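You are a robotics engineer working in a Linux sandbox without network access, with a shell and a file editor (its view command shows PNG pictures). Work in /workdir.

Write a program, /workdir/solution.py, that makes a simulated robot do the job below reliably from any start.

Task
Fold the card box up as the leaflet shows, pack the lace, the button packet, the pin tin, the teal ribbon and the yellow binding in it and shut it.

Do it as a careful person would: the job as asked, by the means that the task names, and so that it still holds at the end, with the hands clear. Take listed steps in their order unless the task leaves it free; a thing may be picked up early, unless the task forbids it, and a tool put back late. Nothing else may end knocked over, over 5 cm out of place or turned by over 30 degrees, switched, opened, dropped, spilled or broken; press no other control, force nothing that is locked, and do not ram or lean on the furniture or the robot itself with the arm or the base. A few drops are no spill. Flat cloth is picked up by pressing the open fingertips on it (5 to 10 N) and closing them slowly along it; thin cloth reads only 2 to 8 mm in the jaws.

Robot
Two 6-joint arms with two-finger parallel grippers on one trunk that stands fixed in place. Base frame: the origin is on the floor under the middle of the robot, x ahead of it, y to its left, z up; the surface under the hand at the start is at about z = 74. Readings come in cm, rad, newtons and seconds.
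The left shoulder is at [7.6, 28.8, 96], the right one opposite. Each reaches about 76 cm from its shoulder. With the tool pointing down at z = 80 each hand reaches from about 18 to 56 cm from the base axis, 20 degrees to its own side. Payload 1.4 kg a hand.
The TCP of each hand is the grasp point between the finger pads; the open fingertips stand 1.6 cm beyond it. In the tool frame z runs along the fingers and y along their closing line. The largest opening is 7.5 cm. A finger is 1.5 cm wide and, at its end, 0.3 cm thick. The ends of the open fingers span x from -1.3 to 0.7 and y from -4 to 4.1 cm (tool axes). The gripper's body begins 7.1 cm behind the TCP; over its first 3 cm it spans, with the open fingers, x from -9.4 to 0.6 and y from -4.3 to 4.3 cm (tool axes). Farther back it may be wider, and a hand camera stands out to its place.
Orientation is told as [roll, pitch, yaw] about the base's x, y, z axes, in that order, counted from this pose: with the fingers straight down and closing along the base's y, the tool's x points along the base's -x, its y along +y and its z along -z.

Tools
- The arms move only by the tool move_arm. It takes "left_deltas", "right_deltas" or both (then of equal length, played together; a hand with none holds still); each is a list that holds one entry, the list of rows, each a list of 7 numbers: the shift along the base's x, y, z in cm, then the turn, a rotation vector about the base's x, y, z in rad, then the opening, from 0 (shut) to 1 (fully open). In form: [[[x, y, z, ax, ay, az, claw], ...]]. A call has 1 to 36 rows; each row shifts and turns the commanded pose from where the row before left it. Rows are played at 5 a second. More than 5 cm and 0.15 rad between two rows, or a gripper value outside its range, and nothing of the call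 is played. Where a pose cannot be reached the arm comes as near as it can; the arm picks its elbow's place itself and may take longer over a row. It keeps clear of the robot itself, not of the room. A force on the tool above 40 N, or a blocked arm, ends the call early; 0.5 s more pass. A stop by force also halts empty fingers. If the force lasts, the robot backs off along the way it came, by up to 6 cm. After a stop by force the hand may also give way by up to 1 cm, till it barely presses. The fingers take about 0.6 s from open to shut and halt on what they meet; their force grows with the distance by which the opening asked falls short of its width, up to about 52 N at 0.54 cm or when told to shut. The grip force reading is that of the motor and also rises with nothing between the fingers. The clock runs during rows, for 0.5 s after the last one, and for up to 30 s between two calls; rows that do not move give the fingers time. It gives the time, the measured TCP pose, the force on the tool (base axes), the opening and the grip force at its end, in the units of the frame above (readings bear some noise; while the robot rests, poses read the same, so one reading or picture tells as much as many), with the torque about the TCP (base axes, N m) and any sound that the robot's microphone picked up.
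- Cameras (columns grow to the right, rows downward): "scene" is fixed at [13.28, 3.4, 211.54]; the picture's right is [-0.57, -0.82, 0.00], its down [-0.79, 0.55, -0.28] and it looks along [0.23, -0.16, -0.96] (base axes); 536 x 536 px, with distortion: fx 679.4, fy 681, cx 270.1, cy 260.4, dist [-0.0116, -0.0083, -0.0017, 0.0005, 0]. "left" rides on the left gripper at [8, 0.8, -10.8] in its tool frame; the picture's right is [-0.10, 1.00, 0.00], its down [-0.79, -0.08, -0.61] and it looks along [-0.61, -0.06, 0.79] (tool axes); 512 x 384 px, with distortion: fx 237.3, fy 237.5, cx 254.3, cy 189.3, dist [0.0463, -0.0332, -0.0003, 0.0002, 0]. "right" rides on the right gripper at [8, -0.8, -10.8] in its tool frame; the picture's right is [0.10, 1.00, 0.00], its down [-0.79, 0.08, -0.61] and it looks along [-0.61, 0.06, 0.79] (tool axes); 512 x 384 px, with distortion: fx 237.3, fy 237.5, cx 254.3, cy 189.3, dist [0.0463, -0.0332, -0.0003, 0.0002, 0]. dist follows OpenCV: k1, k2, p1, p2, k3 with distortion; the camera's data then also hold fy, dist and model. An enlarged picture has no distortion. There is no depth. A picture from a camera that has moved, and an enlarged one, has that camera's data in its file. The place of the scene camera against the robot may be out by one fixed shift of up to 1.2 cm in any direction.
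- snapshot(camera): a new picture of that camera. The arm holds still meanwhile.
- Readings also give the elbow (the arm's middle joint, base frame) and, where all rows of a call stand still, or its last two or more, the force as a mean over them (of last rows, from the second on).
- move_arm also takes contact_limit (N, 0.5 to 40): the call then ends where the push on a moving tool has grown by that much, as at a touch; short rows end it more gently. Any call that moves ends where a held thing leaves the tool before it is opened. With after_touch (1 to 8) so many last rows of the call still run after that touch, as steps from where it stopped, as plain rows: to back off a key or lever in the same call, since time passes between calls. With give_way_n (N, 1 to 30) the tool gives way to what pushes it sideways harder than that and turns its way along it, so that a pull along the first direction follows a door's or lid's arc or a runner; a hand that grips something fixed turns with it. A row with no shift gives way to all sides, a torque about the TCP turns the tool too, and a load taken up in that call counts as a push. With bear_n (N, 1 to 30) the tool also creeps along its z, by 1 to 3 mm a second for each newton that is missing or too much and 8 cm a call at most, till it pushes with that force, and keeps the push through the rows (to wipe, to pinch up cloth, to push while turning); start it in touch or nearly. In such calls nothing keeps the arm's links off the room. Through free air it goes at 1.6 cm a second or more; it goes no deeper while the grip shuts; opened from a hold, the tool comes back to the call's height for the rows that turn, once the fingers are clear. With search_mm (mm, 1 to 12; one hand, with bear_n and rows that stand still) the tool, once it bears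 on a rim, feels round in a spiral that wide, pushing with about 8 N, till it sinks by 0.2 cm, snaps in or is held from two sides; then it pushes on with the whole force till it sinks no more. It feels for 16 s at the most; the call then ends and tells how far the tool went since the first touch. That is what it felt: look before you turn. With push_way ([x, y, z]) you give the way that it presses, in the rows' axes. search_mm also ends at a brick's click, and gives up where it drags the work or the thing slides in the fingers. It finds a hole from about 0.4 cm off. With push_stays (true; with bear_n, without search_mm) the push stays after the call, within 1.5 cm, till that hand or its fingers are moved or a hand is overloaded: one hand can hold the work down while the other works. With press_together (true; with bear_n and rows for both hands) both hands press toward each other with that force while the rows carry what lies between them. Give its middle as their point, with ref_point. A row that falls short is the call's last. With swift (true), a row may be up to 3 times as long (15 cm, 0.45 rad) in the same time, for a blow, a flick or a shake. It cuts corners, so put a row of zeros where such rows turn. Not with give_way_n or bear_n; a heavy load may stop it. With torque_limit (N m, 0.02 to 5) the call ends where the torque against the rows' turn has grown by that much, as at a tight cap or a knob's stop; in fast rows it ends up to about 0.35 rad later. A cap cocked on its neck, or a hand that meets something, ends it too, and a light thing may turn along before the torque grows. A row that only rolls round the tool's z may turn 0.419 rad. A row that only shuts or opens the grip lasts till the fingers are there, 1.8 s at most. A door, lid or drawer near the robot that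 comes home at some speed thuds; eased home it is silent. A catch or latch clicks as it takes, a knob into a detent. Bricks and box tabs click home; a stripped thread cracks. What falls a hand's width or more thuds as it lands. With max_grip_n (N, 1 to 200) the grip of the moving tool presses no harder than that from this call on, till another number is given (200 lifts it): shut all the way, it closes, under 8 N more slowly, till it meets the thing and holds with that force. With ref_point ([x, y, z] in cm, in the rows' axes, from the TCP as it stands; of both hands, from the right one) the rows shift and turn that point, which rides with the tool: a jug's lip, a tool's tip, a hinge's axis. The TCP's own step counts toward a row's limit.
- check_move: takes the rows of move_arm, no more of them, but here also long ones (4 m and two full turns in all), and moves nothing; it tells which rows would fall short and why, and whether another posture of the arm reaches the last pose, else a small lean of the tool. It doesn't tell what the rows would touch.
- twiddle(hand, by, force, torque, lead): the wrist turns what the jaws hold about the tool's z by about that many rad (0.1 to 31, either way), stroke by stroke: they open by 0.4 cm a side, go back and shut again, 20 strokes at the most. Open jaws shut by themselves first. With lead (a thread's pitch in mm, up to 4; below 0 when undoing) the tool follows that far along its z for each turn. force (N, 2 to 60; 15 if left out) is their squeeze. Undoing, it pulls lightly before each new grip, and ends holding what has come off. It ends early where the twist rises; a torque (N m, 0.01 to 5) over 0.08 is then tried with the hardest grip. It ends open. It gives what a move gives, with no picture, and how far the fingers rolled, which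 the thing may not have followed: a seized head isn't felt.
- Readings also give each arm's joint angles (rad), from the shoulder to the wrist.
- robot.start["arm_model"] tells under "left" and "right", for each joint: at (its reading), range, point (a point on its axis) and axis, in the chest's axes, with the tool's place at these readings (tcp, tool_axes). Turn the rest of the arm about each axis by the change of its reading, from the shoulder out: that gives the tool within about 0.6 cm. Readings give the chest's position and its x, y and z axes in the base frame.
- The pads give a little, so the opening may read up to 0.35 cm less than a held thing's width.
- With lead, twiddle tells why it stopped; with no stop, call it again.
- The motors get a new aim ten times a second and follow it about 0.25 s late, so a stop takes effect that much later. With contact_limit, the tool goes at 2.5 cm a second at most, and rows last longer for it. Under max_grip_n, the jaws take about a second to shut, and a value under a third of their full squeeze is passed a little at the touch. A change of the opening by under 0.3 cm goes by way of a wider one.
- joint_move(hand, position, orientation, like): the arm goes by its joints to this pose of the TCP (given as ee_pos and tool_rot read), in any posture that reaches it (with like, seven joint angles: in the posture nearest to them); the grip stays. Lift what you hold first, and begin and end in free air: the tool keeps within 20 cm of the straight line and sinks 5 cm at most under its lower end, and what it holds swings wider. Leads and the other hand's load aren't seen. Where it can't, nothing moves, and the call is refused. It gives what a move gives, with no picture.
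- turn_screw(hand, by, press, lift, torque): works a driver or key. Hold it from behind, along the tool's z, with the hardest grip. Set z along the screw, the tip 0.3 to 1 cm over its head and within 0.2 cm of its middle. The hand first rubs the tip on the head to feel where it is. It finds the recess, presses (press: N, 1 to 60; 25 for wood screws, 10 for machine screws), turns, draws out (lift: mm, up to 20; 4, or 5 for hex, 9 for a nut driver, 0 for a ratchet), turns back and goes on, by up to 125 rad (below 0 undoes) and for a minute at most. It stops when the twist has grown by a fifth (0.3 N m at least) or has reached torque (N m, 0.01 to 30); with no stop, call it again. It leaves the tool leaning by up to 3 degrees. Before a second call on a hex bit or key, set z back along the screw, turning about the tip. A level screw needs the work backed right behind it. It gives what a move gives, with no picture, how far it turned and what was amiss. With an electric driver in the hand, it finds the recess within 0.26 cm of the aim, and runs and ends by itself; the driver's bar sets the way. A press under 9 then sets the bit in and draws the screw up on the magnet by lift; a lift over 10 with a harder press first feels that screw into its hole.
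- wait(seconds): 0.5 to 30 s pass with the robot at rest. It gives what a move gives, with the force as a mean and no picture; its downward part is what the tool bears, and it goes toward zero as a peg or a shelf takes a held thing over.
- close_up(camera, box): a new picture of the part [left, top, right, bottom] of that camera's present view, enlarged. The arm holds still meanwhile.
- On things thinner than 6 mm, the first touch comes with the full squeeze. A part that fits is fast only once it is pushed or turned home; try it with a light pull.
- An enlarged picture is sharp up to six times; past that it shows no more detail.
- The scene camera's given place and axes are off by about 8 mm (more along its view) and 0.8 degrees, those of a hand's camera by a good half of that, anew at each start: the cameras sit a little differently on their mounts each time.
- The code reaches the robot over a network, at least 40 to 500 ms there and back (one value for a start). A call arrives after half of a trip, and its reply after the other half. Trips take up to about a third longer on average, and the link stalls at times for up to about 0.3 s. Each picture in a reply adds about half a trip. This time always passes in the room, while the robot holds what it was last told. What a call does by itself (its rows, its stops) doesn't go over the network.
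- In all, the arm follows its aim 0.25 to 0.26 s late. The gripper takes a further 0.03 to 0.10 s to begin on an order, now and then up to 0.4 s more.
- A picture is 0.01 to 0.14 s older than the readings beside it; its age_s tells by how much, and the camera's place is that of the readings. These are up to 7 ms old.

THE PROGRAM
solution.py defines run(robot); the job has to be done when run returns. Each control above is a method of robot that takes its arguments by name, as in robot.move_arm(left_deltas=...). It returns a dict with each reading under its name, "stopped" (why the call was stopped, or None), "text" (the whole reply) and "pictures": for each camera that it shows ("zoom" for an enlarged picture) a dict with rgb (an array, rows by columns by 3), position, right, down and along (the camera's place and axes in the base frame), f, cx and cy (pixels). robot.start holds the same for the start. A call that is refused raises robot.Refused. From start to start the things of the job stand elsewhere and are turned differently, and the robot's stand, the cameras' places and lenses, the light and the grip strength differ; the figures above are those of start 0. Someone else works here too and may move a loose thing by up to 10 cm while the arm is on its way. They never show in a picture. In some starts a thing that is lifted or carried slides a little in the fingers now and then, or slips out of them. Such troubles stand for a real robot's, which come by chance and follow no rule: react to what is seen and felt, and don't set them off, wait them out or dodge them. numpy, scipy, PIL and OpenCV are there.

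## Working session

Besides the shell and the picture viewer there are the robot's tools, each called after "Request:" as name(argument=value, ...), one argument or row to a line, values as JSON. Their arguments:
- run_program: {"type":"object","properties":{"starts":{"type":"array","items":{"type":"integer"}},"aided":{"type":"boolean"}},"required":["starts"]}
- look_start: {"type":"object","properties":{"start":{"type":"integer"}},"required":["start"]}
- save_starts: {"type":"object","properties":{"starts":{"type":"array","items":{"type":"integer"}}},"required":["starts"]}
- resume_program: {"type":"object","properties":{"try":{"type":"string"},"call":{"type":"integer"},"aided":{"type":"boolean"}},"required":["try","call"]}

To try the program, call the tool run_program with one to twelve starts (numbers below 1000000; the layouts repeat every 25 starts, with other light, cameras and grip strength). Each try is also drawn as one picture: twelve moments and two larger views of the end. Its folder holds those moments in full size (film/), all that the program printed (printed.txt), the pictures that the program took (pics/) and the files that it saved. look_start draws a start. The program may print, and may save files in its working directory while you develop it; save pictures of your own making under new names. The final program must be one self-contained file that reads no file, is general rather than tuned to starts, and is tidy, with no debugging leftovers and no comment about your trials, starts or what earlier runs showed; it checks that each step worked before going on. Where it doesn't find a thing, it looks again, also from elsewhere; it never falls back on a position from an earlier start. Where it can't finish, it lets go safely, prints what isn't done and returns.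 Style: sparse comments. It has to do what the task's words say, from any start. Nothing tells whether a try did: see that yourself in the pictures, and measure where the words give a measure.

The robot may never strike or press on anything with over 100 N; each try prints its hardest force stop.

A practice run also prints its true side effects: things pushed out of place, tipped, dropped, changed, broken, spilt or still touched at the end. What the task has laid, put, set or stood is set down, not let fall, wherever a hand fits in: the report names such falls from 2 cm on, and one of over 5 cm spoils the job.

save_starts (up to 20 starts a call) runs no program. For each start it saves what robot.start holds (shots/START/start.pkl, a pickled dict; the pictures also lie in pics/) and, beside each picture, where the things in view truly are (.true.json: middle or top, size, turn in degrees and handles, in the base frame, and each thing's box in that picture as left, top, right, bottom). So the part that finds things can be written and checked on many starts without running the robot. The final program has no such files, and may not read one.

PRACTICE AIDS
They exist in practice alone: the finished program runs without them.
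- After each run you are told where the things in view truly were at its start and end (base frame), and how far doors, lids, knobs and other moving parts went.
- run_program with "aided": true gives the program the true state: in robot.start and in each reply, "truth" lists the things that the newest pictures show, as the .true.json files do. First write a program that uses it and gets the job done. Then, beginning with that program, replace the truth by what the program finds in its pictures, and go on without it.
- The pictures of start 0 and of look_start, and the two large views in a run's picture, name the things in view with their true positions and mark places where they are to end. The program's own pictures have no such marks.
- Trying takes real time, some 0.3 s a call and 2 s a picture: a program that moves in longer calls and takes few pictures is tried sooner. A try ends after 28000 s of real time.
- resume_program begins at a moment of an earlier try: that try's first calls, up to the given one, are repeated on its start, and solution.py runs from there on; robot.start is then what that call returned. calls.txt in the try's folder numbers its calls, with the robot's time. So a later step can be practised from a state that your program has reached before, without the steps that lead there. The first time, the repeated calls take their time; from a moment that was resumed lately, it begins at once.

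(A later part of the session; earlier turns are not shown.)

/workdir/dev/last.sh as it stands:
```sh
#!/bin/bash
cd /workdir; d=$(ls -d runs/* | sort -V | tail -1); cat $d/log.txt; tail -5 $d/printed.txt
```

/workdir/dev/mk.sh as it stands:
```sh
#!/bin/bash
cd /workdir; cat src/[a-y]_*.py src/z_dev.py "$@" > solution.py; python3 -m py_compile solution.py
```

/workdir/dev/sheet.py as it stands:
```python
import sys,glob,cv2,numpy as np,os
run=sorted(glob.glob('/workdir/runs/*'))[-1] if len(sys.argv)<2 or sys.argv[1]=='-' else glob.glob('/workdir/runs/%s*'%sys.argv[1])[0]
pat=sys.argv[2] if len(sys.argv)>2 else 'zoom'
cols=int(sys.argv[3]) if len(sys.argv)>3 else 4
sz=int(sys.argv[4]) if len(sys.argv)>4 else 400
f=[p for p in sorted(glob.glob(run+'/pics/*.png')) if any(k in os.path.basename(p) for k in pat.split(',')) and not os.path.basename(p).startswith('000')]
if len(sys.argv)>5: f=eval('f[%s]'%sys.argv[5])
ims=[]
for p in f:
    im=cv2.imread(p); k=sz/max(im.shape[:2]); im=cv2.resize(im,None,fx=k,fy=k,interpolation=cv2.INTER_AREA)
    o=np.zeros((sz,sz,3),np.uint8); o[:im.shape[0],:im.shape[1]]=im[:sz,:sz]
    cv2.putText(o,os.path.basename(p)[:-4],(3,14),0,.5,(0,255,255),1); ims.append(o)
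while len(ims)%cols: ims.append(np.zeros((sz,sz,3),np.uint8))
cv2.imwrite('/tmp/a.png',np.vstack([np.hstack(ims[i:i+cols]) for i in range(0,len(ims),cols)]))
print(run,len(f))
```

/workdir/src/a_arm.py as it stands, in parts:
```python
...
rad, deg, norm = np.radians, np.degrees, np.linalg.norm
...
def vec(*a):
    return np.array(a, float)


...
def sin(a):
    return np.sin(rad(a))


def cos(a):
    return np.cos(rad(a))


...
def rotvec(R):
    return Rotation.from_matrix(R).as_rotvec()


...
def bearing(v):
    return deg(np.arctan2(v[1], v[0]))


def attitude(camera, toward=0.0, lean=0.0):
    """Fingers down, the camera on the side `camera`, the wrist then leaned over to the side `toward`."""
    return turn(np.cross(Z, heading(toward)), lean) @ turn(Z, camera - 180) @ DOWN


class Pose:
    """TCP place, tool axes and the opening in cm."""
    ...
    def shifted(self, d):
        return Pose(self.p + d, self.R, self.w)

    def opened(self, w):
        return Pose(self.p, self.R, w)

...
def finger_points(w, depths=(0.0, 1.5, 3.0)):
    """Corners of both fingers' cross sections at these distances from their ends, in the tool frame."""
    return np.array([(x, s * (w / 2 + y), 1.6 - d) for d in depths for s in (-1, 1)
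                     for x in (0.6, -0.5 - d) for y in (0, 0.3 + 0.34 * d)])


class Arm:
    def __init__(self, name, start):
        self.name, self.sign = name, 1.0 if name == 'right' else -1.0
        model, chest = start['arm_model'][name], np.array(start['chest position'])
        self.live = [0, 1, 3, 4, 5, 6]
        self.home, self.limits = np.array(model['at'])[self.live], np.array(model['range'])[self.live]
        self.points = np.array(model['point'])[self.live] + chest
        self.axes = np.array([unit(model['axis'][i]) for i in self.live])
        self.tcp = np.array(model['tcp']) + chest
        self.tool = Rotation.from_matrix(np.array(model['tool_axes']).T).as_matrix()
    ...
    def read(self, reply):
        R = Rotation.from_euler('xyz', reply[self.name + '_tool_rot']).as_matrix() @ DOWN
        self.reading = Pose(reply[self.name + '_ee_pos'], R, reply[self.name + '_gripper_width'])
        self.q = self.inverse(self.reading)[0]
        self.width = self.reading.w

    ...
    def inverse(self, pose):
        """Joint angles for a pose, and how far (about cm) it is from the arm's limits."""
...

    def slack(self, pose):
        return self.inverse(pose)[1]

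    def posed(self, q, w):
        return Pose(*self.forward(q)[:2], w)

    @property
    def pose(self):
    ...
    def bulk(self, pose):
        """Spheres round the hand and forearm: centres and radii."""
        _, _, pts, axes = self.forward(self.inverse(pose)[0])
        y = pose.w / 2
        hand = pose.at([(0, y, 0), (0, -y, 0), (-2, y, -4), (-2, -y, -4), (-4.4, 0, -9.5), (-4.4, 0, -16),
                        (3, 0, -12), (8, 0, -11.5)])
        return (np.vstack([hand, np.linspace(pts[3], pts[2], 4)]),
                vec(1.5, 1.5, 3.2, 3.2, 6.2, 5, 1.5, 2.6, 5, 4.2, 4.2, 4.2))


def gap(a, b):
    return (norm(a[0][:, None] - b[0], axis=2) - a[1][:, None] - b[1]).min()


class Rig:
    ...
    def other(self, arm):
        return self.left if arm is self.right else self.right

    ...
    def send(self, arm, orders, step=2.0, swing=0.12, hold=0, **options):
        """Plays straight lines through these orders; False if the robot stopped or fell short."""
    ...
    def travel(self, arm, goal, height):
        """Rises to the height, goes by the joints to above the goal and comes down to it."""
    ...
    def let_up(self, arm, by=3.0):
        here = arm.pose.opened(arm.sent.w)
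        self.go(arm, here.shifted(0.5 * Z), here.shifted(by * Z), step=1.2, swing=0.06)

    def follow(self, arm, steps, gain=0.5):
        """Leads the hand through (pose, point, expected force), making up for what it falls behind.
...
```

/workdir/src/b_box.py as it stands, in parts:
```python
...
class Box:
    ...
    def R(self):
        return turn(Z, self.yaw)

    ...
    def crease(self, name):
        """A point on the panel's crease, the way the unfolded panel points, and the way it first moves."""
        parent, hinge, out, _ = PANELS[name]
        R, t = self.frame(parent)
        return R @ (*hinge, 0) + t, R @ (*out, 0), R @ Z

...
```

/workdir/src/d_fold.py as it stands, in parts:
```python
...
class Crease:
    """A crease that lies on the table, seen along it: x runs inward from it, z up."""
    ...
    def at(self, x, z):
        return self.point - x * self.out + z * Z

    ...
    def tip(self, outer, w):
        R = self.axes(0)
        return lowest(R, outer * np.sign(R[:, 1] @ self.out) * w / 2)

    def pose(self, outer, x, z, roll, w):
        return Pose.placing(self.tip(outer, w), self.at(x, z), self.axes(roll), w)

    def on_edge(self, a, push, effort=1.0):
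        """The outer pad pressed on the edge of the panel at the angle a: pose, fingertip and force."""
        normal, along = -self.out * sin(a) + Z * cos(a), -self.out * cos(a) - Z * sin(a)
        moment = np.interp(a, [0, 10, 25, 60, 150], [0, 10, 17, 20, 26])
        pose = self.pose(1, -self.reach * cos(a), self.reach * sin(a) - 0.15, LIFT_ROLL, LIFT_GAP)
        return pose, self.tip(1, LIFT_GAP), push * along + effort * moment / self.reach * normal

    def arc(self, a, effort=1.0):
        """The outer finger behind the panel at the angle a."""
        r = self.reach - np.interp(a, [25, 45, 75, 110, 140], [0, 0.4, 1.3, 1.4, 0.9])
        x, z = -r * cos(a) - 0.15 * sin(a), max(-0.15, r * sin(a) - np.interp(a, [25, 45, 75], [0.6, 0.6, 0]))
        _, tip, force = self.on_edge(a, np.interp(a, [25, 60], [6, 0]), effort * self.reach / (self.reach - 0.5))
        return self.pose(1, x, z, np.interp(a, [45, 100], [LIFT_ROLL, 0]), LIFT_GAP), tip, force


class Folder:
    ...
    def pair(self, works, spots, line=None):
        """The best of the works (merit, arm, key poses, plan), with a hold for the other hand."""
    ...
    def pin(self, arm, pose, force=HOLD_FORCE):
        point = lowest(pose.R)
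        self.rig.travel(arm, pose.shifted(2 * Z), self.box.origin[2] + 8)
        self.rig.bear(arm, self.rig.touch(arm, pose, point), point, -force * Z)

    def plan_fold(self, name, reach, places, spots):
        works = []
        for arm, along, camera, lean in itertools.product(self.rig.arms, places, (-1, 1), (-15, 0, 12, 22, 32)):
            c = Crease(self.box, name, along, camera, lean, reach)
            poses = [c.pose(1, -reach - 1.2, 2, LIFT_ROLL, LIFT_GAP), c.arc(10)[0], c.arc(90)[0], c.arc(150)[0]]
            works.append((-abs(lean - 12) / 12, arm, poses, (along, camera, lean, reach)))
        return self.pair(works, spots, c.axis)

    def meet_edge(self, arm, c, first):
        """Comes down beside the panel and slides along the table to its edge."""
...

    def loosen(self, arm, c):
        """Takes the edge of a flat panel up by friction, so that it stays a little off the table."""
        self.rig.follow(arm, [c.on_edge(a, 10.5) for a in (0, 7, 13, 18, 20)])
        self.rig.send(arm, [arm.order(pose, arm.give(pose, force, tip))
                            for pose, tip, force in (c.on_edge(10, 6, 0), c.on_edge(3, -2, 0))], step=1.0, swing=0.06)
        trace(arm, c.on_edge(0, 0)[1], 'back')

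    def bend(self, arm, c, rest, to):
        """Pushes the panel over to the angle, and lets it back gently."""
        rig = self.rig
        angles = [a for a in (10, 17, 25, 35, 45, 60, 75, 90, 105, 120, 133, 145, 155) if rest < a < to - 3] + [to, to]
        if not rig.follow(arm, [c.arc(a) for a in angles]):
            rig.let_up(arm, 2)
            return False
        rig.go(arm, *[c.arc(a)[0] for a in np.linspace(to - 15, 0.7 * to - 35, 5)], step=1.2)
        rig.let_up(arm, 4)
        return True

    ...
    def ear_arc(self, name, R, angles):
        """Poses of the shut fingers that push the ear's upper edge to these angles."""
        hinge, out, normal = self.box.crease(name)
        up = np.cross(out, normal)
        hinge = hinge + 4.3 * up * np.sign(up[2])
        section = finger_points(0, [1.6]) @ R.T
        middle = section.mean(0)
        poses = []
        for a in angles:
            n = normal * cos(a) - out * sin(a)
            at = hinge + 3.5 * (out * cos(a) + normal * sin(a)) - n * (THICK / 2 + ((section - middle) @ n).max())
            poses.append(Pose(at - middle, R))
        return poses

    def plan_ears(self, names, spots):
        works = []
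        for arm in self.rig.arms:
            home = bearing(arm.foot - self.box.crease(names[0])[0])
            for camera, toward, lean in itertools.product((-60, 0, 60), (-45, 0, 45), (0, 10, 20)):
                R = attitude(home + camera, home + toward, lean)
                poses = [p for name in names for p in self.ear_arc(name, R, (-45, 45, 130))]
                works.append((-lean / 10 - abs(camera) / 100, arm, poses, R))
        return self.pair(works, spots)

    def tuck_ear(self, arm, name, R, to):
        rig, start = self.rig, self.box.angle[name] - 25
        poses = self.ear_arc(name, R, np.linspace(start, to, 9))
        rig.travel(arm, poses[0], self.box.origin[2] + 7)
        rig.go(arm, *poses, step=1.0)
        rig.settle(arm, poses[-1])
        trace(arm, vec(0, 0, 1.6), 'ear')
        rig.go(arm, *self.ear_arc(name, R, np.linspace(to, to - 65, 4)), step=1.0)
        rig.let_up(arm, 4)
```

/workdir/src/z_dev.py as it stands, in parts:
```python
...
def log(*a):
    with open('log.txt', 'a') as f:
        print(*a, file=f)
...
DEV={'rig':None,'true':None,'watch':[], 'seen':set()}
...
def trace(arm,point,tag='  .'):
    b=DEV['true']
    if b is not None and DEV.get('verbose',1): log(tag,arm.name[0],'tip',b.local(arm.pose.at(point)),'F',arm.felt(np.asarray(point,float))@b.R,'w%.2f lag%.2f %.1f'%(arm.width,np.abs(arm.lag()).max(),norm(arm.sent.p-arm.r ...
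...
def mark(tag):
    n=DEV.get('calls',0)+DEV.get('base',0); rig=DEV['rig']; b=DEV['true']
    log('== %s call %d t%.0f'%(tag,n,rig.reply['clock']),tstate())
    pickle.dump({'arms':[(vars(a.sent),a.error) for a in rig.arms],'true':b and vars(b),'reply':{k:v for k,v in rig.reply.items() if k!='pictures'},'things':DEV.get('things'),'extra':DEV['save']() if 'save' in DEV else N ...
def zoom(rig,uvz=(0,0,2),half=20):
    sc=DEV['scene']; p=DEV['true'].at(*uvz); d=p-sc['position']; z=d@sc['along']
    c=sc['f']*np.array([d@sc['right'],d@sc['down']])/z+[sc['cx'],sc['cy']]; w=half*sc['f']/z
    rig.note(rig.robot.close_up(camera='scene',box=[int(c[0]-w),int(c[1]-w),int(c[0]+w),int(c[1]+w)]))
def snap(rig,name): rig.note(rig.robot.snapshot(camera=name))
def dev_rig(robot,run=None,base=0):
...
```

```bash
cd /workdir; dev/last.sh; python3 dev/sheet.py - left,right,zoom 3 512 -5:
```

```text
NOTE ['right hand out of reach, approached as far as the arm can: row 8 (row 8: the arm would meet the other arm; short by 0.7 cm and 0.07 rad)']
pair right hold [3.62 5.32 1.84] [-0.11 -0.46 -0.88] room 3.0 merit 5.2
[-0.88  0.48  0.  ] [ 0.  0. -1.]
ear r tip [-6.77 -7.87  3.4 ] F [ 1.03  4.95 -4.83] w0.00 lag0.07 2.5 (37.4 -7.3 6) nW92 fW77 nF96 fF-1?
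== near front ear call 169 t300 (37.4 -7.3 6) nW86 fW77 nF49 fF-1? nB-30 fB-1
ear r tip [ 6.32 -5.84  3.74] F [-0.27  1.37 -1.75] w0.00 lag0.02 0.8 (37.4 -7.3 6) nW86 fW84 nF49 fF126
== far front ear call 176 t312 (37.4 -7.3 6) nW86 fW76 nF49? fF67 nB-30 fB-1
pair left hold [-2.57 -5.55  1.84] [-0.01  0.47 -0.88] room 4.2 merit 4.5
[-0.54  0.77 -0.34] [ 0.2  -0.28 -0.94]
NOTE ["left hand out of reach, approached as far as the arm can: row 11 (row 11: the arm would meet the robot's body; short by 1.0 cm and 0.0 rad)"]
NOTE ["left hand out of reach, approached as far as the arm can: row 1 (row 1: the arm would meet the robot's body; short by 0.7 cm and 0.0 rad)"]
ear l tip [-9.06  8.16  3.45] F [  9.19  -2.78 -11.81] w0.00 lag0.16 4.9 (38.0 -7.6 3) nW93 fW76? nB-30 fB-1?
== near back ear call 191 t340 (38.4 -7.6 1) nW86 fW76 nF49 fF67 nB-27 fB-1?
ear l tip [6.84 6.62 3.62] F [-0.38 -1.37 -0.35] w0.00 lag0.02 0.9 (38.4 -7.6 1) nW86 fW84 nB-27? fB125
== far back ear call 198 t353 (38.4 -7.6 1) nW86 fW84? nF49 fF67 nB-27? fB65
NOTE ['2.58 times; it has an f, cx and cy of its own']
== ears call 202 t363 (38.4 -7.6 1) nW86 fW77? nF49 fF67 nB-27? fB65?
/workdir/runs/024_start14 5
```

View /tmp/a.png

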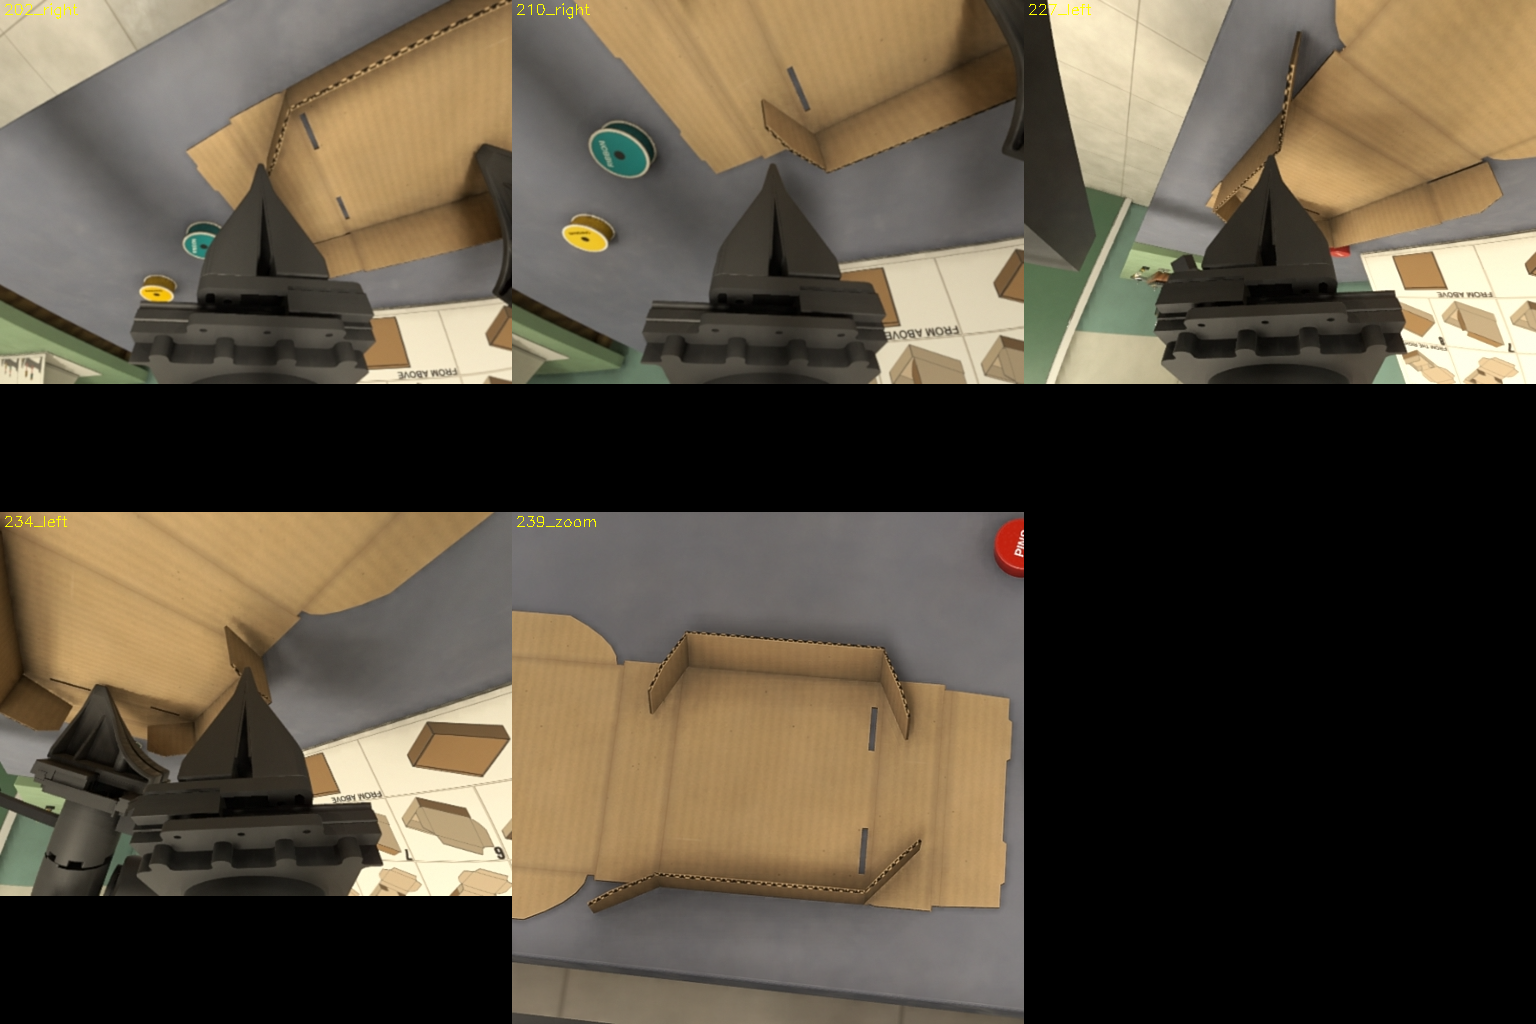

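```bash
cd /workdir; cat > dev/f2.py <<'E'
import re
def run(robot):
    rig=dev_rig(robot,'024',202); arm=rig.left
    for cam in (180,100,250):
      for z in (76,82,88,96):
        out=[]
        for y in (-8,0,10,20,30,45):
            p=Pose(vec(36,y,z),attitude(cam))
            rows=[[*map(float,p.p-arm.sent.p),*map(float,rotvec(p.R@arm.sent.R.T)),0]]+[[-.75,0,0,0,0,0,0]]*35
            t=robot.check_move(left_deltas=[rows])['text']
            m=re.search(r'row (\d+): ([^;]*);',t)
            out.append((36-.75*(int(m[1])-1),m[2][-14:]) if m else t[:60])
        log(cam,z,out)
    log(t)
E
dev/mk.sh dev/f2.py
```

```text
(no output)
```

Request:
resume_program(
  try="024_start14",
  call=202,
  aided=true,
)

```text
start 14: the program ran to its end; ended at 373 s after 73 calls; force stops 0; side effects: none; picture: runs/025_start14/film.png
truly, at the start (base frame, cm): card box middle [40.1, -4.6, 74.1], turned 10.0 degrees; lace middle [35.9, 34.5, 74.9], turned 166.0 degrees; card box inside top [40.1, -4.4, 74.3], turned 10.0 degrees; button packet middle [62.3, 33.9, 74.9], turned -16.0 degrees; pin tin middle [60.5, -25.9, 74.9], turned -12.0 degrees; teal ribbon middle [42.0, -30.7, 74.9], turned 151.0 degrees; yellow binding middle [49.5, -43.3, 74.9], turned 73.0 degrees; card box left back ear middle [26.9, 3.7, 74.1], turned to 0.0 degrees (shut 90.0, open 0.0); card box left lid wing middle [26.0, 14.1, 74.1], turned to 0.0 degrees (shut 90.0, open 0.0); card box back wall middle [38.2, 5.8, 74.1], turned to -0.0 degrees (shut 90.0, open 0.0); card box left side middle [28.7, -6.6, 74.1], turned to 0.0 degrees (shut 90.0, open 0.0); card box lid middle [36.4, 15.7, 74.1], turned to 0.0 degrees (shut 90.0, open 0.0); card box left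 front ear middle [30.6, -17.2, 74.1], turned to -0.0 degrees (shut 90.0, open 0.0); card box front wall middle [42.0, -15.0, 74.1], turned to -0.0 degrees (shut 90.0, open 0.0); card box wall top middle [42.5, -17.7, 74.1], turned to -0.0 degrees (shut 90.0, open 0.0); card box lid flap middle [34.7, 25.2, 74.1], turned to 0.0 degrees (shut 90.0, open 0.0)
truly, at the end (base frame, cm): card box middle [38.4, -7.6, 74.2], turned 1.0 degrees; lace middle [35.9, 34.5, 74.9], turned 166.0 degrees; card box inside top [38.4, -7.5, 74.3], turned 1.0 degrees; button packet middle [62.3, 33.9, 74.9], turned -16.0 degrees; pin tin middle [60.5, -25.9, 74.9], turned -12.0 degrees; teal ribbon middle [42.0, -30.7, 74.9], turned 151.0 degrees; yellow binding middle [49.5, -43.3, 74.9], turned 73.0 degrees; card box lid flap middle [37.7, 22.6, 74.2], turned to 0.0 degrees (shut 90.0, open 0.0); card box inner wall middle [38.7, -23.6, 74.2], turned to -0.0 degrees (shut 90.0, open 0.0); card box left front ear middle [31.5, -17.5, 76.7], turned to 49.4 degrees (shut 90.0, open 0.0); card box wall top middle [38.7, -21.0, 74.2], turned to 0.2 degrees (shut 90.0, open 0.0); card box front wall middle [38.6, -18.2, 74.2], turned to 0.0 degrees (shut 90.0, open 0.0); card box left lid wing middle [27.4, 13.1, 74.2], turned to 0.4 degrees (shut 90.0, open 0.0); card box right front ear middle [45.6, -16.5, 77.1], turned to 66.6 degrees (shut 90.0, open 0.0); card box lid middle [37.9, 13.0, 74.1], turned to 0.0 degrees (shut 90.0, open 0.0); card box left side middle [29.1, -7.8, 76.6], turned to 86.2 degrees (shut 90.0, open 0.0)
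truly, parts that move: card box left back ear turns from 90 (shut) to 0 (open) degrees: 0 at the start, -29.6 to 0 on the way, -27 at the end; card box left lid wing turns from 90 (shut) to 0 (open) degrees: 0 at the start, 0 to 0.4 on the way, 0.4 at the end; card box back wall turns from 90 (shut) to 0 (open) degrees: -0 at the start, -0 to 0.1 on the way, -0 at the end; card box left side turns from 90 (shut) to 0 (open) degrees: 0 at the start, 0 to 92.7 on the way, 86.2 at the end; card box lid turns from 90 (shut) to 0 (open) degrees: 0 at the start, -0.1 to 0 on the way, 0 at the end; card box left front ear turns from 90 (shut) to 0 (open) degrees: -0 at the start, -29.3 to 96.5 on the way, 49.4 at the end; card box front wall turns from 90 (shut) to 0 (open) degrees: -0 at the start, -0.1 to -0 on the way, 0 at the end; card box wall top turns from 90 (shut) to 0 (open) degrees: -0 at the start, -0 to 0.2 on the way, 0.2 at the end
```

```bash
cd /workdir; dev/last.sh | cut -c1-700
```

```text
180 76 [(16.5, "e robot's body"), (16.5, "e robot's body"), (16.5, "e robot's body"), (18.75, "e robot's body"), (20.25, "e robot's body"), (16.5, "e robot's body")]
180 82 [(16.5, "e robot's body"), (16.5, "e robot's body"), (16.5, "e robot's body"), (16.5, "e robot's body"), (21.75, "e robot's body"), (15.75, "e robot's body")]
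180 88 ['every row is in reach', 'every row is in reach', 'every row is in reach', (9.75, "e robot's body"), (21.75, "e robot's body"), 'every row is in reach']
180 96 [(36.0, ' the shoulder)'), 'every row is in reach', 'every row is in reach', 'every row is in reach', (14.25, "e robot's body"), 'every row is in reach']
100 76 [(19.5, "e robot's body"), (19.5, "e robot's body"), (19.5, "e robot's body"), (19.5, "e robot's body"), (19.5, "e robot's body"), (18.75, "e robot's body")]
100 82 [(17.25, "e robot's body"), (17.25, "e robot's body"), (17.25, "e robot's body"), (17.25, "e robot's body"), (17.25, "e robot's body"), (18.0, ' the shoulder)')]
100 88 [(36.0, ' the shoulder)'), 'every row is in reach', 'every row is in reach', (12.75, "e robot's body"), (15.75, "e robot's body"), (18.0, ' the shoulder)')]
100 96 [(36.0, ' the shoulder)'), (36.0, ' the shoulder)'), 'every row is in reach', 'every row is in reach', (12.75, "e robot's body"), (18.0, ' the shoulder)')]
250 76 [(33.75, ' the shoulder)'), (27.0, ' the shoulder)'), (19.5, "e robot's body"), (19.5, "e robot's body"), (19.5, "e robot's body"), (14.25, "e robot's body")]
250 82 [(33.75, ' the shoulder)'), (27.0, ' the shoulder)'), (18.0, ' the shoulder)'), (18.0, "e robot's body"), (18.0, "e robot's body"), (12.0, "e robot's body")]
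250 88 [(33.75, ' the shoulder)'), (27.0, ' the shoulder)'), (18.0, ' the shoulder)'), (13.5, "e robot's body"), (16.5, "e robot's body"), (10.5, "e robot's body")]
250 96 [(33.75, ' the shoulder)'), (27.0, ' the shoulder)'), (18.0, ' the shoulder)'), (9.75, ' the shoulder)'), (12.75, "e robot's body"), 'every row is in reach']
every row is in reach
```

```bash
cd /workdir; python3 - <<'E'
s=open('src/a_arm.py').read()
s=s.replace('''    def slack(self, pose):
        return self.inverse(pose)[1]
''','''    def slack(self, pose):
        """How far (about cm) the pose is from the arm's limits and from the robot's body."""
        centres, radii = hand_bulk(pose)
        plate = norm(np.maximum(0, centres[:, ::2] - (15, 85)), axis=1)
        shoulder = np.hypot(norm(centres[:, :2] - self.foot[:2], axis=1) - 7.5, np.maximum(0, centres[:, 2] - 103))
        return min(self.inverse(pose)[1], 1 + (np.minimum(plate, shoulder) - radii).min())
''')
a=s.index('        y = pose.w / 2\n'); b=s.index('def gap(')
s=s[:a]+'''        centres, radii = hand_bulk(pose)
        return np.vstack([centres, np.linspace(pts[3], pts[2], 4)]), np.r_[radii, 5, 4.2, 4.2, 4.2]


'''+s[b:]
s=s.replace('''class Arm:
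''','''def finger_section(R, height, w=0.0):
    """The fingers' level cross section this high above their ends, as offsets from the TCP."""
    low, high = finger_points(w, [0]) @ R.T, finger_points(w, [1]) @ R.T
    return low + (high - low) * ((1.6 * R[2, 2] + height - low[:, 2]) / (high - low)[:, 2])[:, None]


def hand_bulk(pose):
    y = pose.w / 2
    return (pose.at([(0, y, 0), (0, -y, 0), (-2, y, -4), (-2, -y, -4), (-4.4, 0, -9.5), (-4.4, 0, -16), (3, 0, -12),
                     (8, 0, -11.5)]), vec(1.5, 1.5, 3.2, 3.2, 6.2, 5, 1.5, 2.6))


class Arm:
''',1)
open('src/a_arm.py','w').write(s)
s=open('src/d_fold.py').read()
s=s.replace("section = finger_points(0, [1.6]) @ R.T","section = finger_section(R, 1.6)")
a=s.index('    def plan_ears'); b=s.index('    def tuck_ear')
s=s[:a]+'''    def plan_ear(self, name, spots):
        works, (hinge, out, normal) = [], self.box.crease(name)
        pushes = np.array([normal * cos(a) - out * sin(a) for a in (30, 60, 90, 120, 150)]).T
        for arm in self.rig.arms:
            home = bearing(arm.foot - hinge)
            for camera, (toward, lean) in itertools.product(range(-100, 101, 25), [(0, 0), *itertools.product(range(0, 360, 45), (10, 20))]):
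                R = attitude(home + camera, home + toward, lean)
                overhang = ((finger_section(R, 2) @ pushes).max(0) - (finger_section(R, 1) @ pushes).max(0)).max()
                if overhang < 0.7:
                    works.append((-lean / 30 - 8 * overhang, arm, self.ear_arc(name, R, (-40, 45, 150)), R))
        return self.pair(works, spots)

'''+s[b:]
open('src/d_fold.py','w').write(s)
E
cat > dev/f1.py <<'E'
def park(rig,arm): rig.travel(arm,Pose(vec(31,-24*arm.sign,88),attitude(180+20*arm.sign)),84)
def run(robot):
    rig=dev_rig(robot,'024',202); box=DEV['true']; fo=Folder(rig,box)
    for end,s in (('front',1),('back',-1)):
      for side in ('near','far'):
        name='%s %s ear'%(side,end); DEV['watch']=[name,side+' wall']
        park(rig,rig.left); park(rig,rig.right)
        arm,R,hold=fo.plan_ear(name,[box.at(u,s*v,.3) for u in (-3,0,3) for v in (2,5)]); log(R[:,0],R[:,2])
        fo.pin(rig.other(arm),hold,15)
        fo.tuck_ear(arm,name,R,160); snap(rig,arm.name); mark(name)
        rig.let_up(rig.other(arm),7)
    park(rig,rig.left); park(rig,rig.right)
    zoom(rig); mark('ears')
E
dev/mk.sh dev/f1.py
```

```text
(no output)
```

Request:
resume_program(
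  try="024_start14",
  call=202,
  aided=true,
)

```text
start 14: the program ran to its end; ended at 490 s after 62 calls; force stops 0; side effects: none; picture: runs/026_start14/film.png
truly, at the start (base frame, cm): card box middle [40.1, -4.6, 74.1], turned 10.0 degrees; lace middle [35.9, 34.5, 74.9], turned 166.0 degrees; card box inside top [40.1, -4.4, 74.3], turned 10.0 degrees; button packet middle [62.3, 33.9, 74.9], turned -16.0 degrees; pin tin middle [60.5, -25.9, 74.9], turned -12.0 degrees; teal ribbon middle [42.0, -30.7, 74.9], turned 151.0 degrees; yellow binding middle [49.5, -43.3, 74.9], turned 73.0 degrees; card box left back ear middle [26.9, 3.7, 74.1], turned to 0.0 degrees (shut 90.0, open 0.0); card box left lid wing middle [26.0, 14.1, 74.1], turned to 0.0 degrees (shut 90.0, open 0.0); card box back wall middle [38.2, 5.8, 74.1], turned to -0.0 degrees (shut 90.0, open 0.0); card box left side middle [28.7, -6.6, 74.1], turned to 0.0 degrees (shut 90.0, open 0.0); card box lid middle [36.4, 15.7, 74.1], turned to 0.0 degrees (shut 90.0, open 0.0); card box left front ear middle [30.6, -17.2, 74.1], turned to -0.0 degrees (shut 90.0, open 0.0); card box front wall middle [42.0, -15.0, 74.1], turned to -0.0 degrees (shut 90.0, open 0.0); card box wall top middle [42.5, -17.7, 74.1], turned to -0.0 degrees (shut 90.0, open 0.0); card box lid flap middle [34.7, 25.2, 74.1], turned to 0.0 degrees (shut 90.0, open 0.0)
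truly, at the end (base frame, cm): card box middle [38.3, -7.6, 74.1], turned 1.0 degrees; lace middle [35.9, 34.5, 74.9], turned 166.0 degrees; card box inside top [38.3, -7.5, 74.3], turned 1.0 degrees; button packet middle [62.3, 33.9, 74.9], turned -16.0 degrees; pin tin middle [60.5, -25.9, 74.9], turned -12.0 degrees; teal ribbon middle [42.0, -30.7, 74.9], turned 151.0 degrees; yellow binding middle [49.5, -43.3, 74.9], turned 73.0 degrees; card box left front ear middle [31.4, -16.1, 77.2], turned to 79.5 degrees (shut 90.0, open 0.0); card box lid flap middle [37.7, 22.6, 74.2], turned to 0.0 degrees (shut 90.0, open 0.0); card box inner wall middle [38.6, -23.7, 74.2], turned to -0.0 degrees (shut 90.0, open 0.0); card box wall top middle [38.6, -21.0, 74.2], turned to 0.2 degrees (shut 90.0, open 0.0); card box front wall middle [38.5, -18.2, 74.2], turned to 0.0 degrees (shut 90.0, open 0.0); card box left lid wing middle [27.4, 13.1, 74.2], turned to 0.4 degrees (shut 90.0, open 0.0); card box lid middle [37.9, 13.0, 74.1], turned to 0.0 degrees (shut 90.0, open 0.0); card box left side middle [28.5, -7.8, 76.5], turned to 74.3 degrees (shut 90.0, open 0.0); card box right front ear middle [45.8, -15.6, 77.5], turned to 85.0 degrees (shut 90.0, open 0.0)
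truly, parts that move: card box left back ear turns from 90 (shut) to 0 (open) degrees: 0 at the start, -27 to 151.7 on the way, 82.7 at the end; card box left lid wing turns from 90 (shut) to 0 (open) degrees: 0 at the start, 0 to 0.4 on the way, 0.4 at the end; card box back wall turns from 90 (shut) to 0 (open) degrees: -0 at the start, -0 to 0.1 on the way, 0 at the end; card box left side turns from 90 (shut) to 0 (open) degrees: 0 at the start, 0 to 86.2 on the way, 74.3 at the end; card box lid turns from 90 (shut) to 0 (open) degrees: 0 at the start, -0.1 to 0 on the way, 0 at the end; card box left front ear turns from 90 (shut) to 0 (open) degrees: -0 at the start, -0 to 150.9 on the way, 79.5 at the end; card box front wall turns from 90 (shut) to 0 (open) degrees: -0 at the start, -0 to -0 on the way, 0 at the end; card box wall top turns from 90 (shut) to 0 (open) degrees: -0 at the start, -0 to 0.2 on the way, 0.2 at the end
```

```bash
cd /workdir; dev/last.sh | cut -c1-250
```

```text
pair right hold [-2.5   4.98  1.92] [-0.08 -0.25 -0.97] room 4.6 merit 4.8
[-0.38  0.88  0.28] [ 0.08  0.33 -0.94]
ear r tip [-6.58 -3.35  3.23] F [-0.06  1.44 -1.44] w0.02 lag0.01 0.3 (38.4 -7.6 1) nW80 nF151
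== near front ear call 216 t389 (38.4 -7.6 1) nW79 fW77 nF80 fF67? nB-27 fB65
pair right hold [-3.05  4.73  1.97] [ 0.25 -0.08 -0.97] room 3.1 merit 4.4
[-0.14  0.93  0.34] [-0.11  0.32 -0.94]
ear r tip [ 7.42 -2.98  3.56] F [ 0.19  1.23 -1.7 ] w0.02 lag0.01 0.5 (38.4 -7.6 1) fW71 fF155
== far front ear call 230 t421 (38.4 -7.6 1) nW79 fW70 nF80 fF85 nB-27 fB65
pair left hold [-2.52 -5.15  1.92] [-0.    0.26 -0.97] room 5.6 merit 2.2
[-0.68 -0.73  0.06] [ 0.21 -0.27 -0.94]
ear l tip [-7.11  3.89  3.4 ] F [-1.38  1.25  3.37] w0.00 lag0.01 0.7 (38.3 -7.6 1) nW76 nB152
== near back ear call 245 t453 (38.3 -7.6 1) nW74 fW70 nF80 fF85 nB83 fB65?
pair left hold [ 0.47 -5.17  1.92] [ 0.01  0.26 -0.97] room 3.1 merit 4.0
[-0.78 -0.61  0.17] [ 0.06 -0.34 -0.94]
ear l tip [7.49 3.74 3.67] F [ 0.14 -0.62  0.33] w0.00 lag0.02 0.6 (38.3 -7.6 1) fW68 fB149
== far back ear call 260 t481 (38.3 -7.6 1) nW74 fW68 nF80 fF85 nB83? fB82
NOTE ['2.58 times; it has an f, cx and cy of its own']
== ears call 264 t490 (38.3 -7.6 1) nW74 fW68? nF80 fF85 nB83? fB82?
```

```bash
cd /workdir; python3 - <<'E'
s=open('src/d_fold.py').read()
s=s.replace("def loosen(self, arm, c):","def loosen(self, arm, c, push=10.5):").replace("[c.on_edge(a, 10.5) for a in (0, 7, 13, 18, 20)]","[c.on_edge(a, push) for a in (0, 7, 13, 19, 23, 23)]")
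s+='''
    def roll_steps(self, c):
        """The inner finger takes the inner wall over the top and down; the outer one comes down behind the front wall."""
        steps = []
        for x, z, w, roll, fx, fz in ((-7.6, 4.6, 6, -8, 0, 0), (-5.3, 6.6, 6, -8, 1.5, 1), (-2.6, 8.1, 6, -8, 2.5, 0.5), (0, 8.5, 6, -8, 3, 0),
                                      (1.6, 8.4, 6, -8, 5, -1.5), (3.1, 7.6, 6, -8, 4.5, -4), (4.1, 6.3, 6, -8, 2.5, -6),
                                      (4.4, 4.8, 6, -8, 0, -7), (3.9, 3.5, 4.4, -5, 0, -7), (3.0, 2.4, 3.2, -2, 2, -6),
                                      (1.9, 1.9, 2.0, 0, 4, -4), (1.0, 1.8, 0.9, 0, 5, -3)):
            steps.append((c.pose(-1, x, z, roll, w), c.tip(-1, w), fz * Z - fx * c.out))
        return steps
'''
open('src/d_fold.py','w').write(s)
E
cat > dev/f1.py <<'E'
def park(rig,arm): rig.travel(arm,Pose(vec(31,-24*arm.sign,88),attitude(180+20*arm.sign)),84)
def run(robot):
    rig=dev_rig(robot,'026',264); box=DEV['true']; fo=Folder(rig,box)
    DEV['watch']=['front','top','inner','near wall','far wall','near front ear','far front ear']
    arm,plan,hold=fo.plan_fold('front',10,(-1.5,1.5),[box.at(u,v,.3) for u in (-1.5,0,1.5) for v in (3,5)]); log(plan)
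    c=Crease(box,'front',*plan)
    fo.pin(rig.other(arm),hold); mark('pinned')
    fo.meet_edge(arm,c,True); fo.loosen(arm,c,6.5); mark('loosened')
    for k in range(2):
        fo.meet_edge(arm,c,False)
        if fo.bend(arm,c,0,95): break
    zoom(rig); mark('raised')
    if box.angle['front']<20: return
    c=Crease(box,'front',*plan)
    steps=fo.roll_steps(c)
    rig.travel(arm,steps[0][0],74+11)
    rig.follow(arm,steps[1:8]); snap(rig,arm.name); mark('level')
    rig.follow(arm,steps[8:]); snap(rig,arm.name); mark('squeezed')
    rig.send(arm,[arm.sent.shifted(-1.5*Z)],step=.4); trace(arm,vec(0,0,1.6),'down')
    rig.send(arm,[arm.pose.opened(4)],snap=True,hold=2); rig.let_up(arm,6); snap(rig,arm.name); zoom(rig); mark('rolled')
E
dev/mk.sh dev/f1.py
```

```text
(no output)
```

Request:
resume_program(
  try="026_start14",
  call=264,
  aided=true,
)

```text
start 14: the program ran to its end; ended at 539 s after 36 calls; force stops 0; side effects: trim box is still touched; picture: runs/027_start14/film.png
truly, at the start (base frame, cm): card box middle [40.1, -4.6, 74.1], turned 10.0 degrees; lace middle [35.9, 34.5, 74.9], turned 166.0 degrees; card box inside top [40.1, -4.4, 74.3], turned 10.0 degrees; button packet middle [62.3, 33.9, 74.9], turned -16.0 degrees; pin tin middle [60.5, -25.9, 74.9], turned -12.0 degrees; teal ribbon middle [42.0, -30.7, 74.9], turned 151.0 degrees; yellow binding middle [49.5, -43.3, 74.9], turned 73.0 degrees; card box left back ear middle [26.9, 3.7, 74.1], turned to 0.0 degrees (shut 90.0, open 0.0); card box left lid wing middle [26.0, 14.1, 74.1], turned to 0.0 degrees (shut 90.0, open 0.0); card box back wall middle [38.2, 5.8, 74.1], turned to -0.0 degrees (shut 90.0, open 0.0); card box left side middle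 [28.7, -6.6, 74.1], turned to 0.0 degrees (shut 90.0, open 0.0); card box lid middle [36.4, 15.7, 74.1], turned to 0.0 degrees (shut 90.0, open 0.0); card box left front ear middle [30.6, -17.2, 74.1], turned to -0.0 degrees (shut 90.0, open 0.0); card box front wall middle [42.0, -15.0, 74.1], turned to -0.0 degrees (shut 90.0, open 0.0); card box wall top middle [42.5, -17.7, 74.1], turned to -0.0 degrees (shut 90.0, open 0.0); card box lid flap middle [34.7, 25.2, 74.1], turned to 0.0 degrees (shut 90.0, open 0.0)
truly, at the end (base frame, cm): card box middle [38.4, -7.8, 74.1], turned 1.0 degrees; lace middle [35.9, 34.5, 74.9], turned 166.0 degrees; card box inside top [38.4, -7.6, 74.3], turned 1.0 degrees; button packet middle [62.3, 33.9, 74.9], turned -16.0 degrees; pin tin middle [60.5, -25.9, 74.9], turned -12.0 degrees; teal ribbon middle [42.0, -30.7, 74.9], turned 151.0 degrees; yellow binding middle [49.5, -43.3, 74.9], turned 73.0 degrees; card box back wall middle [38.2, 2.8, 74.2], turned to 0.3 degrees (shut 90.0, open 0.0); card box left back ear middle [31.0, 0.2, 77.2], turned to 82.7 degrees (shut 90.0, open 0.0); card box wall top middle [38.7, -21.1, 74.2], turned to -0.3 degrees (shut 90.0, open 0.0); card box front wall middle [38.6, -18.4, 74.2], turned to 0.2 degrees (shut 90.0, open 0.0); card box inner wall middle [38.7, -23.8, 74.2], turned to -0.1 degrees (shut 90.0, open 0.0); card box left front ear middle [31.5, -16.3, 77.2], turned to 79.4 degrees (shut 90.0, open 0.0); card box right back ear middle [45.8, 0.6, 77.4], turned to 81.4 degrees (shut 90.0, open 0.0); card box left side middle [28.6, -8.0, 76.5], turned to 74.3 degrees (shut 90.0, open 0.0); card box right front ear middle [45.9, -15.7, 77.5], turned to 84.9 degrees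 (shut 90.0, open 0.0)
truly, parts that move: card box left back ear turns from 90 (shut) to 0 (open) degrees: 0 at the start, -27 to 151.7 on the way, 82.7 at the end; card box left lid wing turns from 90 (shut) to 0 (open) degrees: 0 at the start, 0 to 0.4 on the way, 0.4 at the end; card box back wall turns from 90 (shut) to 0 (open) degrees: -0 at the start, -0 to 0.3 on the way, 0.3 at the end; card box left side turns from 90 (shut) to 0 (open) degrees: 0 at the start, 0 to 86.2 on the way, 74.3 at the end; card box lid turns from 90 (shut) to 0 (open) degrees: 0 at the start, -0.1 to 0 on the way, -0.1 at the end; card box left front ear turns from 90 (shut) to 0 (open) degrees: -0 at the start, -0 to 150.9 on the way, 79.4 at the end; card box front wall turns from 90 (shut) to 0 (open) degrees: -0 at the start, -0 to 10.3 on the way, 0.2 at the end; card box wall top turns from 90 (shut) to 0 (open) degrees: -0 at the start, -0.3 to 8.4 on the way, -0.3 at the end
```

```bash
cd /workdir; dev/last.sh | cut -c1-200
```

```text
pair right hold [-1.17  6.05  1.59] [ 0.15 -0.63 -0.77] room 0.1 merit 2.3
(1.5, 1, 12, 10)
== pinned call 270 t502 (38.4 -7.8 1) nW74 fW68 nF80 fF85? nB83 fB81
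touch r tip [ -1.36 -19.28   0.05] F [ 1.23  0.98 -7.28] w3.49 lag0.03 0.8 (38.4 -7.8 1) nW74 fW68 nF80 fF85? F0 T0 I-0
slide r tip [ -1.55 -17.78   0.06] F [-0.01  6.67 -5.06] w3.54 lag0.11 2.8 (38.4 -7.8 1) nW74 fW68? nF80 fF85 F-0 T0 I-0
  . r tip [ -1.52 -17.76   0.14] F [ 0.11  6.54 -0.74] w3.54 lag0.11 2.9 (38.4 -7.8 1) nW74 fW68? nF80 fF85 F0 T0 I-0
  . r tip [ -1.53 -17.7    1.09] F [-0.34  6.33  1.32] w3.54 lag0.10 2.9 (38.4 -7.8 1) nW74 fW68? nF80 fF85 F4 T2 I1
  . r tip [ -1.54 -17.53   2.17] F [-0.44  6.37  1.42] w3.54 lag0.10 3.0 (38.4 -7.8 1) nW74 fW68? nF80 fF85 F7 T5 I4
  . r tip [ -1.54 -17.22   3.22] F [-0.54  6.31  1.22] w3.53 lag0.10 2.9 (38.4 -7.8 1) nW74 fW68? nF80 fF85 F10 T8 I7
  . r tip [ -1.89 -14.43   4.16] F [-0.35  0.74  1.54] w3.51 lag0.02 0.5 (38.4 -7.8 1) nW74 fW68? nF79 fF85 F0 T-0 I-0
back r tip [ -1.45 -18.67   0.63] F [ 0.07  0.   -1.02] w3.51 lag0.01 0.2 (38.4 -7.8 1) nW74 fW68? nF79 fF85 F0 T-0 I-0
== loosened call 281 t516 (38.4 -7.8 1) nW74 fW68? nF79 fF85 nB83 fB81
touch r tip [ -1.38 -19.07   0.04] F [ 1.12  0.85 -6.61] w3.50 lag0.02 0.8 (38.4 -7.8 1) nW74 fW68? nF79 fF85 F0 T-0 I-0
slide r tip [ -1.54 -17.74   0.09] F [ 0.08  7.   -5.5 ] w3.59 lag0.11 2.9 (38.4 -7.8 1) nW74 fW68? nF79 fF85 F0 T-0 I-0
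  . r tip [ -1.46 -17.71   1.16] F [-0.47  6.05  1.97] w3.54 lag0.10 2.9 (38.4 -7.8 1) nW74 fW68? nF79 fF85 F4 T2 I2
  . r tip [ -1.48 -17.43   2.49] F [-0.47  6.22  1.13] w3.54 lag0.10 2.9 (38.4 -7.8 1) nW74 fW68? nF79 fF85 F8 T6 I5
  . r tip [ -1.85 -14.6    3.96] F [-0.43  1.12  1.87] w3.51 lag0.02 0.7 (38.4 -7.8 1) nW74 fW68? nF79 fF85 F0 T-0 I-0
touch r tip [ -1.45 -19.01   0.04] F [ 1.13  0.82 -6.48] w3.49 lag0.02 0.7 (38.4 -7.8 1) nW74 fW68? nF79 fF85 F0 T-0 I-0
slide r tip [ -1.61 -17.76   0.07] F [ 0.13  7.09 -5.49] w3.55 lag0.11 2.9 (38.4 -7.8 1) nW74 fW68? nF79 fF85 F0 T-0 I-0
  . r tip [ -1.56 -17.7    1.2 ] F [-0.23  6.09  1.22] w3.55 lag0.10 2.8 (38.4 -7.8 1) nW74 fW68? nF79 fF85 F4 T2 I2
  . r tip [ -1.56 -17.48   2.32] F [-0.52  6.18  2.  ] w3.55 lag0.11 2.9 (38.4 -7.8 1) nW74 fW68? nF79 fF85 F8 T6 I5
  . r tip [ -1.78 -14.32   4.19] F [-0.19  0.71  0.71] w3.49 lag0.02 0.4 (38.4 -7.8 1) nW74 fW68? nF79 fF85 F0 T-0 I-0
NOTE ['2.58 times; it has an f, cx and cy of its own']
== raised call 300 t538 (38.4 -7.8 1) nW74 fW68? nF79 fF85 nB83 fB81
```

```bash
cd /workdir; python3 - <<'E'
s=open('src/d_fold.py').read()
s=s.replace("def loosen(self, arm, c, push=10.5):","def loosen(self, arm, c, push=10.5, angles=(0, 7, 13, 19, 23, 23)):").replace("for a in (0, 7, 13, 19, 23, 23)])","for a in angles])")
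s=s.replace("[0, 0.4, 1.3, 1.4, 0.9])\n","[0, 0.4, 1.3, 1.4, 0.9])\n        r -= max(0, self.reach - 5) * np.interp(a, [0, 60], [0, 0.22])\n")
s=s.replace("np.interp(a, [25, 60], [6, 0]), effort","np.interp(a, [25, 60], [min(6, 30 / self.reach), 0]), effort")
s=s.replace("(-7.6, 4.6, 6, -8, 0, 0), (-5.3, 6.6, 6, -8, 1.5, 1), (-2.6, 8.1, 6, -8, 2.5, 0.5), (0, 8.5, 6, -8, 3, 0),","(-7.6, 4.2, 6, -8, 0, 0), (-5.0, 6.0, 6, -8, 1.5, 1), (-2.4, 7.4, 6, -8, 2.5, 0.5), (0, 7.9, 6, -8, 3, 0),")
s=s.replace("(1.6, 8.4, 6, -8, 5, -1.5), (3.1, 7.6, 6, -8, 4.5, -4), (4.1, 6.3, 6","(1.6, 8.0, 6, -8, 5, -1.5), (3.0, 7.4, 6, -8, 4.5, -4), (4.0, 6.2, 6")
open('src/d_fold.py','w').write(s)
s=open('dev/f1.py').read()
a=s.index("    rig=dev_rig"); b=s.index("    for k in range(2)")
s=s[:a]+'''    rig=dev_rig(robot,'027',270); box=DEV['true']; fo=Folder(rig,box); arm=rig.right; plan=(1.5,1,12,10)
    DEV['watch']=['front','top','inner','near wall','far wall','near front ear','far front ear']
    c=Crease(box,'top',*plan[:3],5.1)
    fo.meet_edge(arm,c,True); fo.loosen(arm,c,13,(0,10,20,30,38,45)); mark('loosened')
    c=Crease(box,'front',*plan)
'''+s[b:]
open('dev/f1.py','w').write(s)
E
dev/mk.sh dev/f1.py
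```

```text
(no output)
```

Request:
resume_program(
  try="027_start14",
  call=270,
  aided=true,
)

```text
start 14: the program ran to its end; ended at 539 s after 31 calls; force stops 0; side effects: trim box is still touched; picture: runs/028_start14/film.png
truly, at the start (base frame, cm): card box middle [40.1, -4.6, 74.1], turned 10.0 degrees; lace middle [35.9, 34.5, 74.9], turned 166.0 degrees; card box inside top [40.1, -4.4, 74.3], turned 10.0 degrees; button packet middle [62.3, 33.9, 74.9], turned -16.0 degrees; pin tin middle [60.5, -25.9, 74.9], turned -12.0 degrees; teal ribbon middle [42.0, -30.7, 74.9], turned 151.0 degrees; yellow binding middle [49.5, -43.3, 74.9], turned 73.0 degrees; card box left back ear middle [26.9, 3.7, 74.1], turned to 0.0 degrees (shut 90.0, open 0.0); card box left lid wing middle [26.0, 14.1, 74.1], turned to 0.0 degrees (shut 90.0, open 0.0); card box back wall middle [38.2, 5.8, 74.1], turned to -0.0 degrees (shut 90.0, open 0.0); card box left side middle [28.7, -6.6, 74.1], turned to 0.0 degrees (shut 90.0, open 0.0); card box lid middle [36.4, 15.7, 74.1], turned to 0.0 degrees (shut 90.0, open 0.0); card box left front ear middle [30.6, -17.2, 74.1], turned to -0.0 degrees (shut 90.0, open 0.0); card box front wall middle [42.0, -15.0, 74.1], turned to -0.0 degrees (shut 90.0, open 0.0); card box wall top middle [42.5, -17.7, 74.1], turned to -0.0 degrees (shut 90.0, open 0.0); card box lid flap middle [34.7, 25.2, 74.1], turned to 0.0 degrees (shut 90.0, open 0.0)
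truly, at the end (base frame, cm): card box middle [38.4, -7.8, 74.1], turned 1.0 degrees; lace middle [35.9, 34.5, 74.9], turned 166.0 degrees; card box inside top [38.4, -7.6, 74.3], turned 1.0 degrees; button packet middle [62.3, 33.9, 74.9], turned -16.0 degrees; pin tin middle [60.5, -25.9, 74.9], turned -12.0 degrees; teal ribbon middle [42.0, -30.7, 74.9], turned 151.0 degrees; yellow binding middle [49.5, -43.3, 74.9], turned 73.0 degrees; card box back wall middle [38.2, 2.8, 74.2], turned to 0.3 degrees (shut 90.0, open 0.0); card box left back ear middle [31.0, 0.3, 77.2], turned to 82.7 degrees (shut 90.0, open 0.0); card box right back ear middle [45.8, 0.6, 77.4], turned to 81.4 degrees (shut 90.0, open 0.0); card box inner wall middle [38.7, -23.8, 74.2], turned to -0.1 degrees (shut 90.0, open 0.0); card box wall top middle [38.7, -21.1, 74.2], turned to -0.1 degrees (shut 90.0, open 0.0); card box left side middle [28.6, -8.0, 76.5], turned to 74.3 degrees (shut 90.0, open 0.0); card box left front ear middle [31.5, -16.3, 77.2], turned to 79.4 degrees (shut 90.0, open 0.0); card box front wall middle [38.6, -18.3, 74.2], turned to 0.5 degrees (shut 90.0, open 0.0); card box right front ear middle [45.9, -15.7, 77.5], turned to 84.9 degrees (shut 90.0, open 0.0)
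truly, parts that move: card box left back ear turns from 90 (shut) to 0 (open) degrees: 0 at the start, 0 to 82.7 on the way, 82.7 at the end; card box left lid wing turns from 90 (shut) to 0 (open) degrees: 0 at the start, 0 to 0.4 on the way, 0.4 at the end; card box back wall turns from 90 (shut) to 0 (open) degrees: -0 at the start, -0 to 0.3 on the way, 0.3 at the end; card box left side turns from 90 (shut) to 0 (open) degrees: 0 at the start, 0 to 74.3 on the way, 74.3 at the end; card box lid turns from 90 (shut) to 0 (open) degrees: 0 at the start, -0.1 to 0 on the way, -0.1 at the end; card box left front ear turns from 90 (shut) to 0 (open) degrees: -0 at the start, -0 to 79.5 on the way, 79.4 at the end; card box front wall turns from 90 (shut) to 0 (open) degrees: -0 at the start, -0 to 8.5 on the way, 0.5 at the end; card box wall top turns from 90 (shut) to 0 (open) degrees: -0 at the start, -0.3 to 11.7 on the way, -0.1 at the end
```

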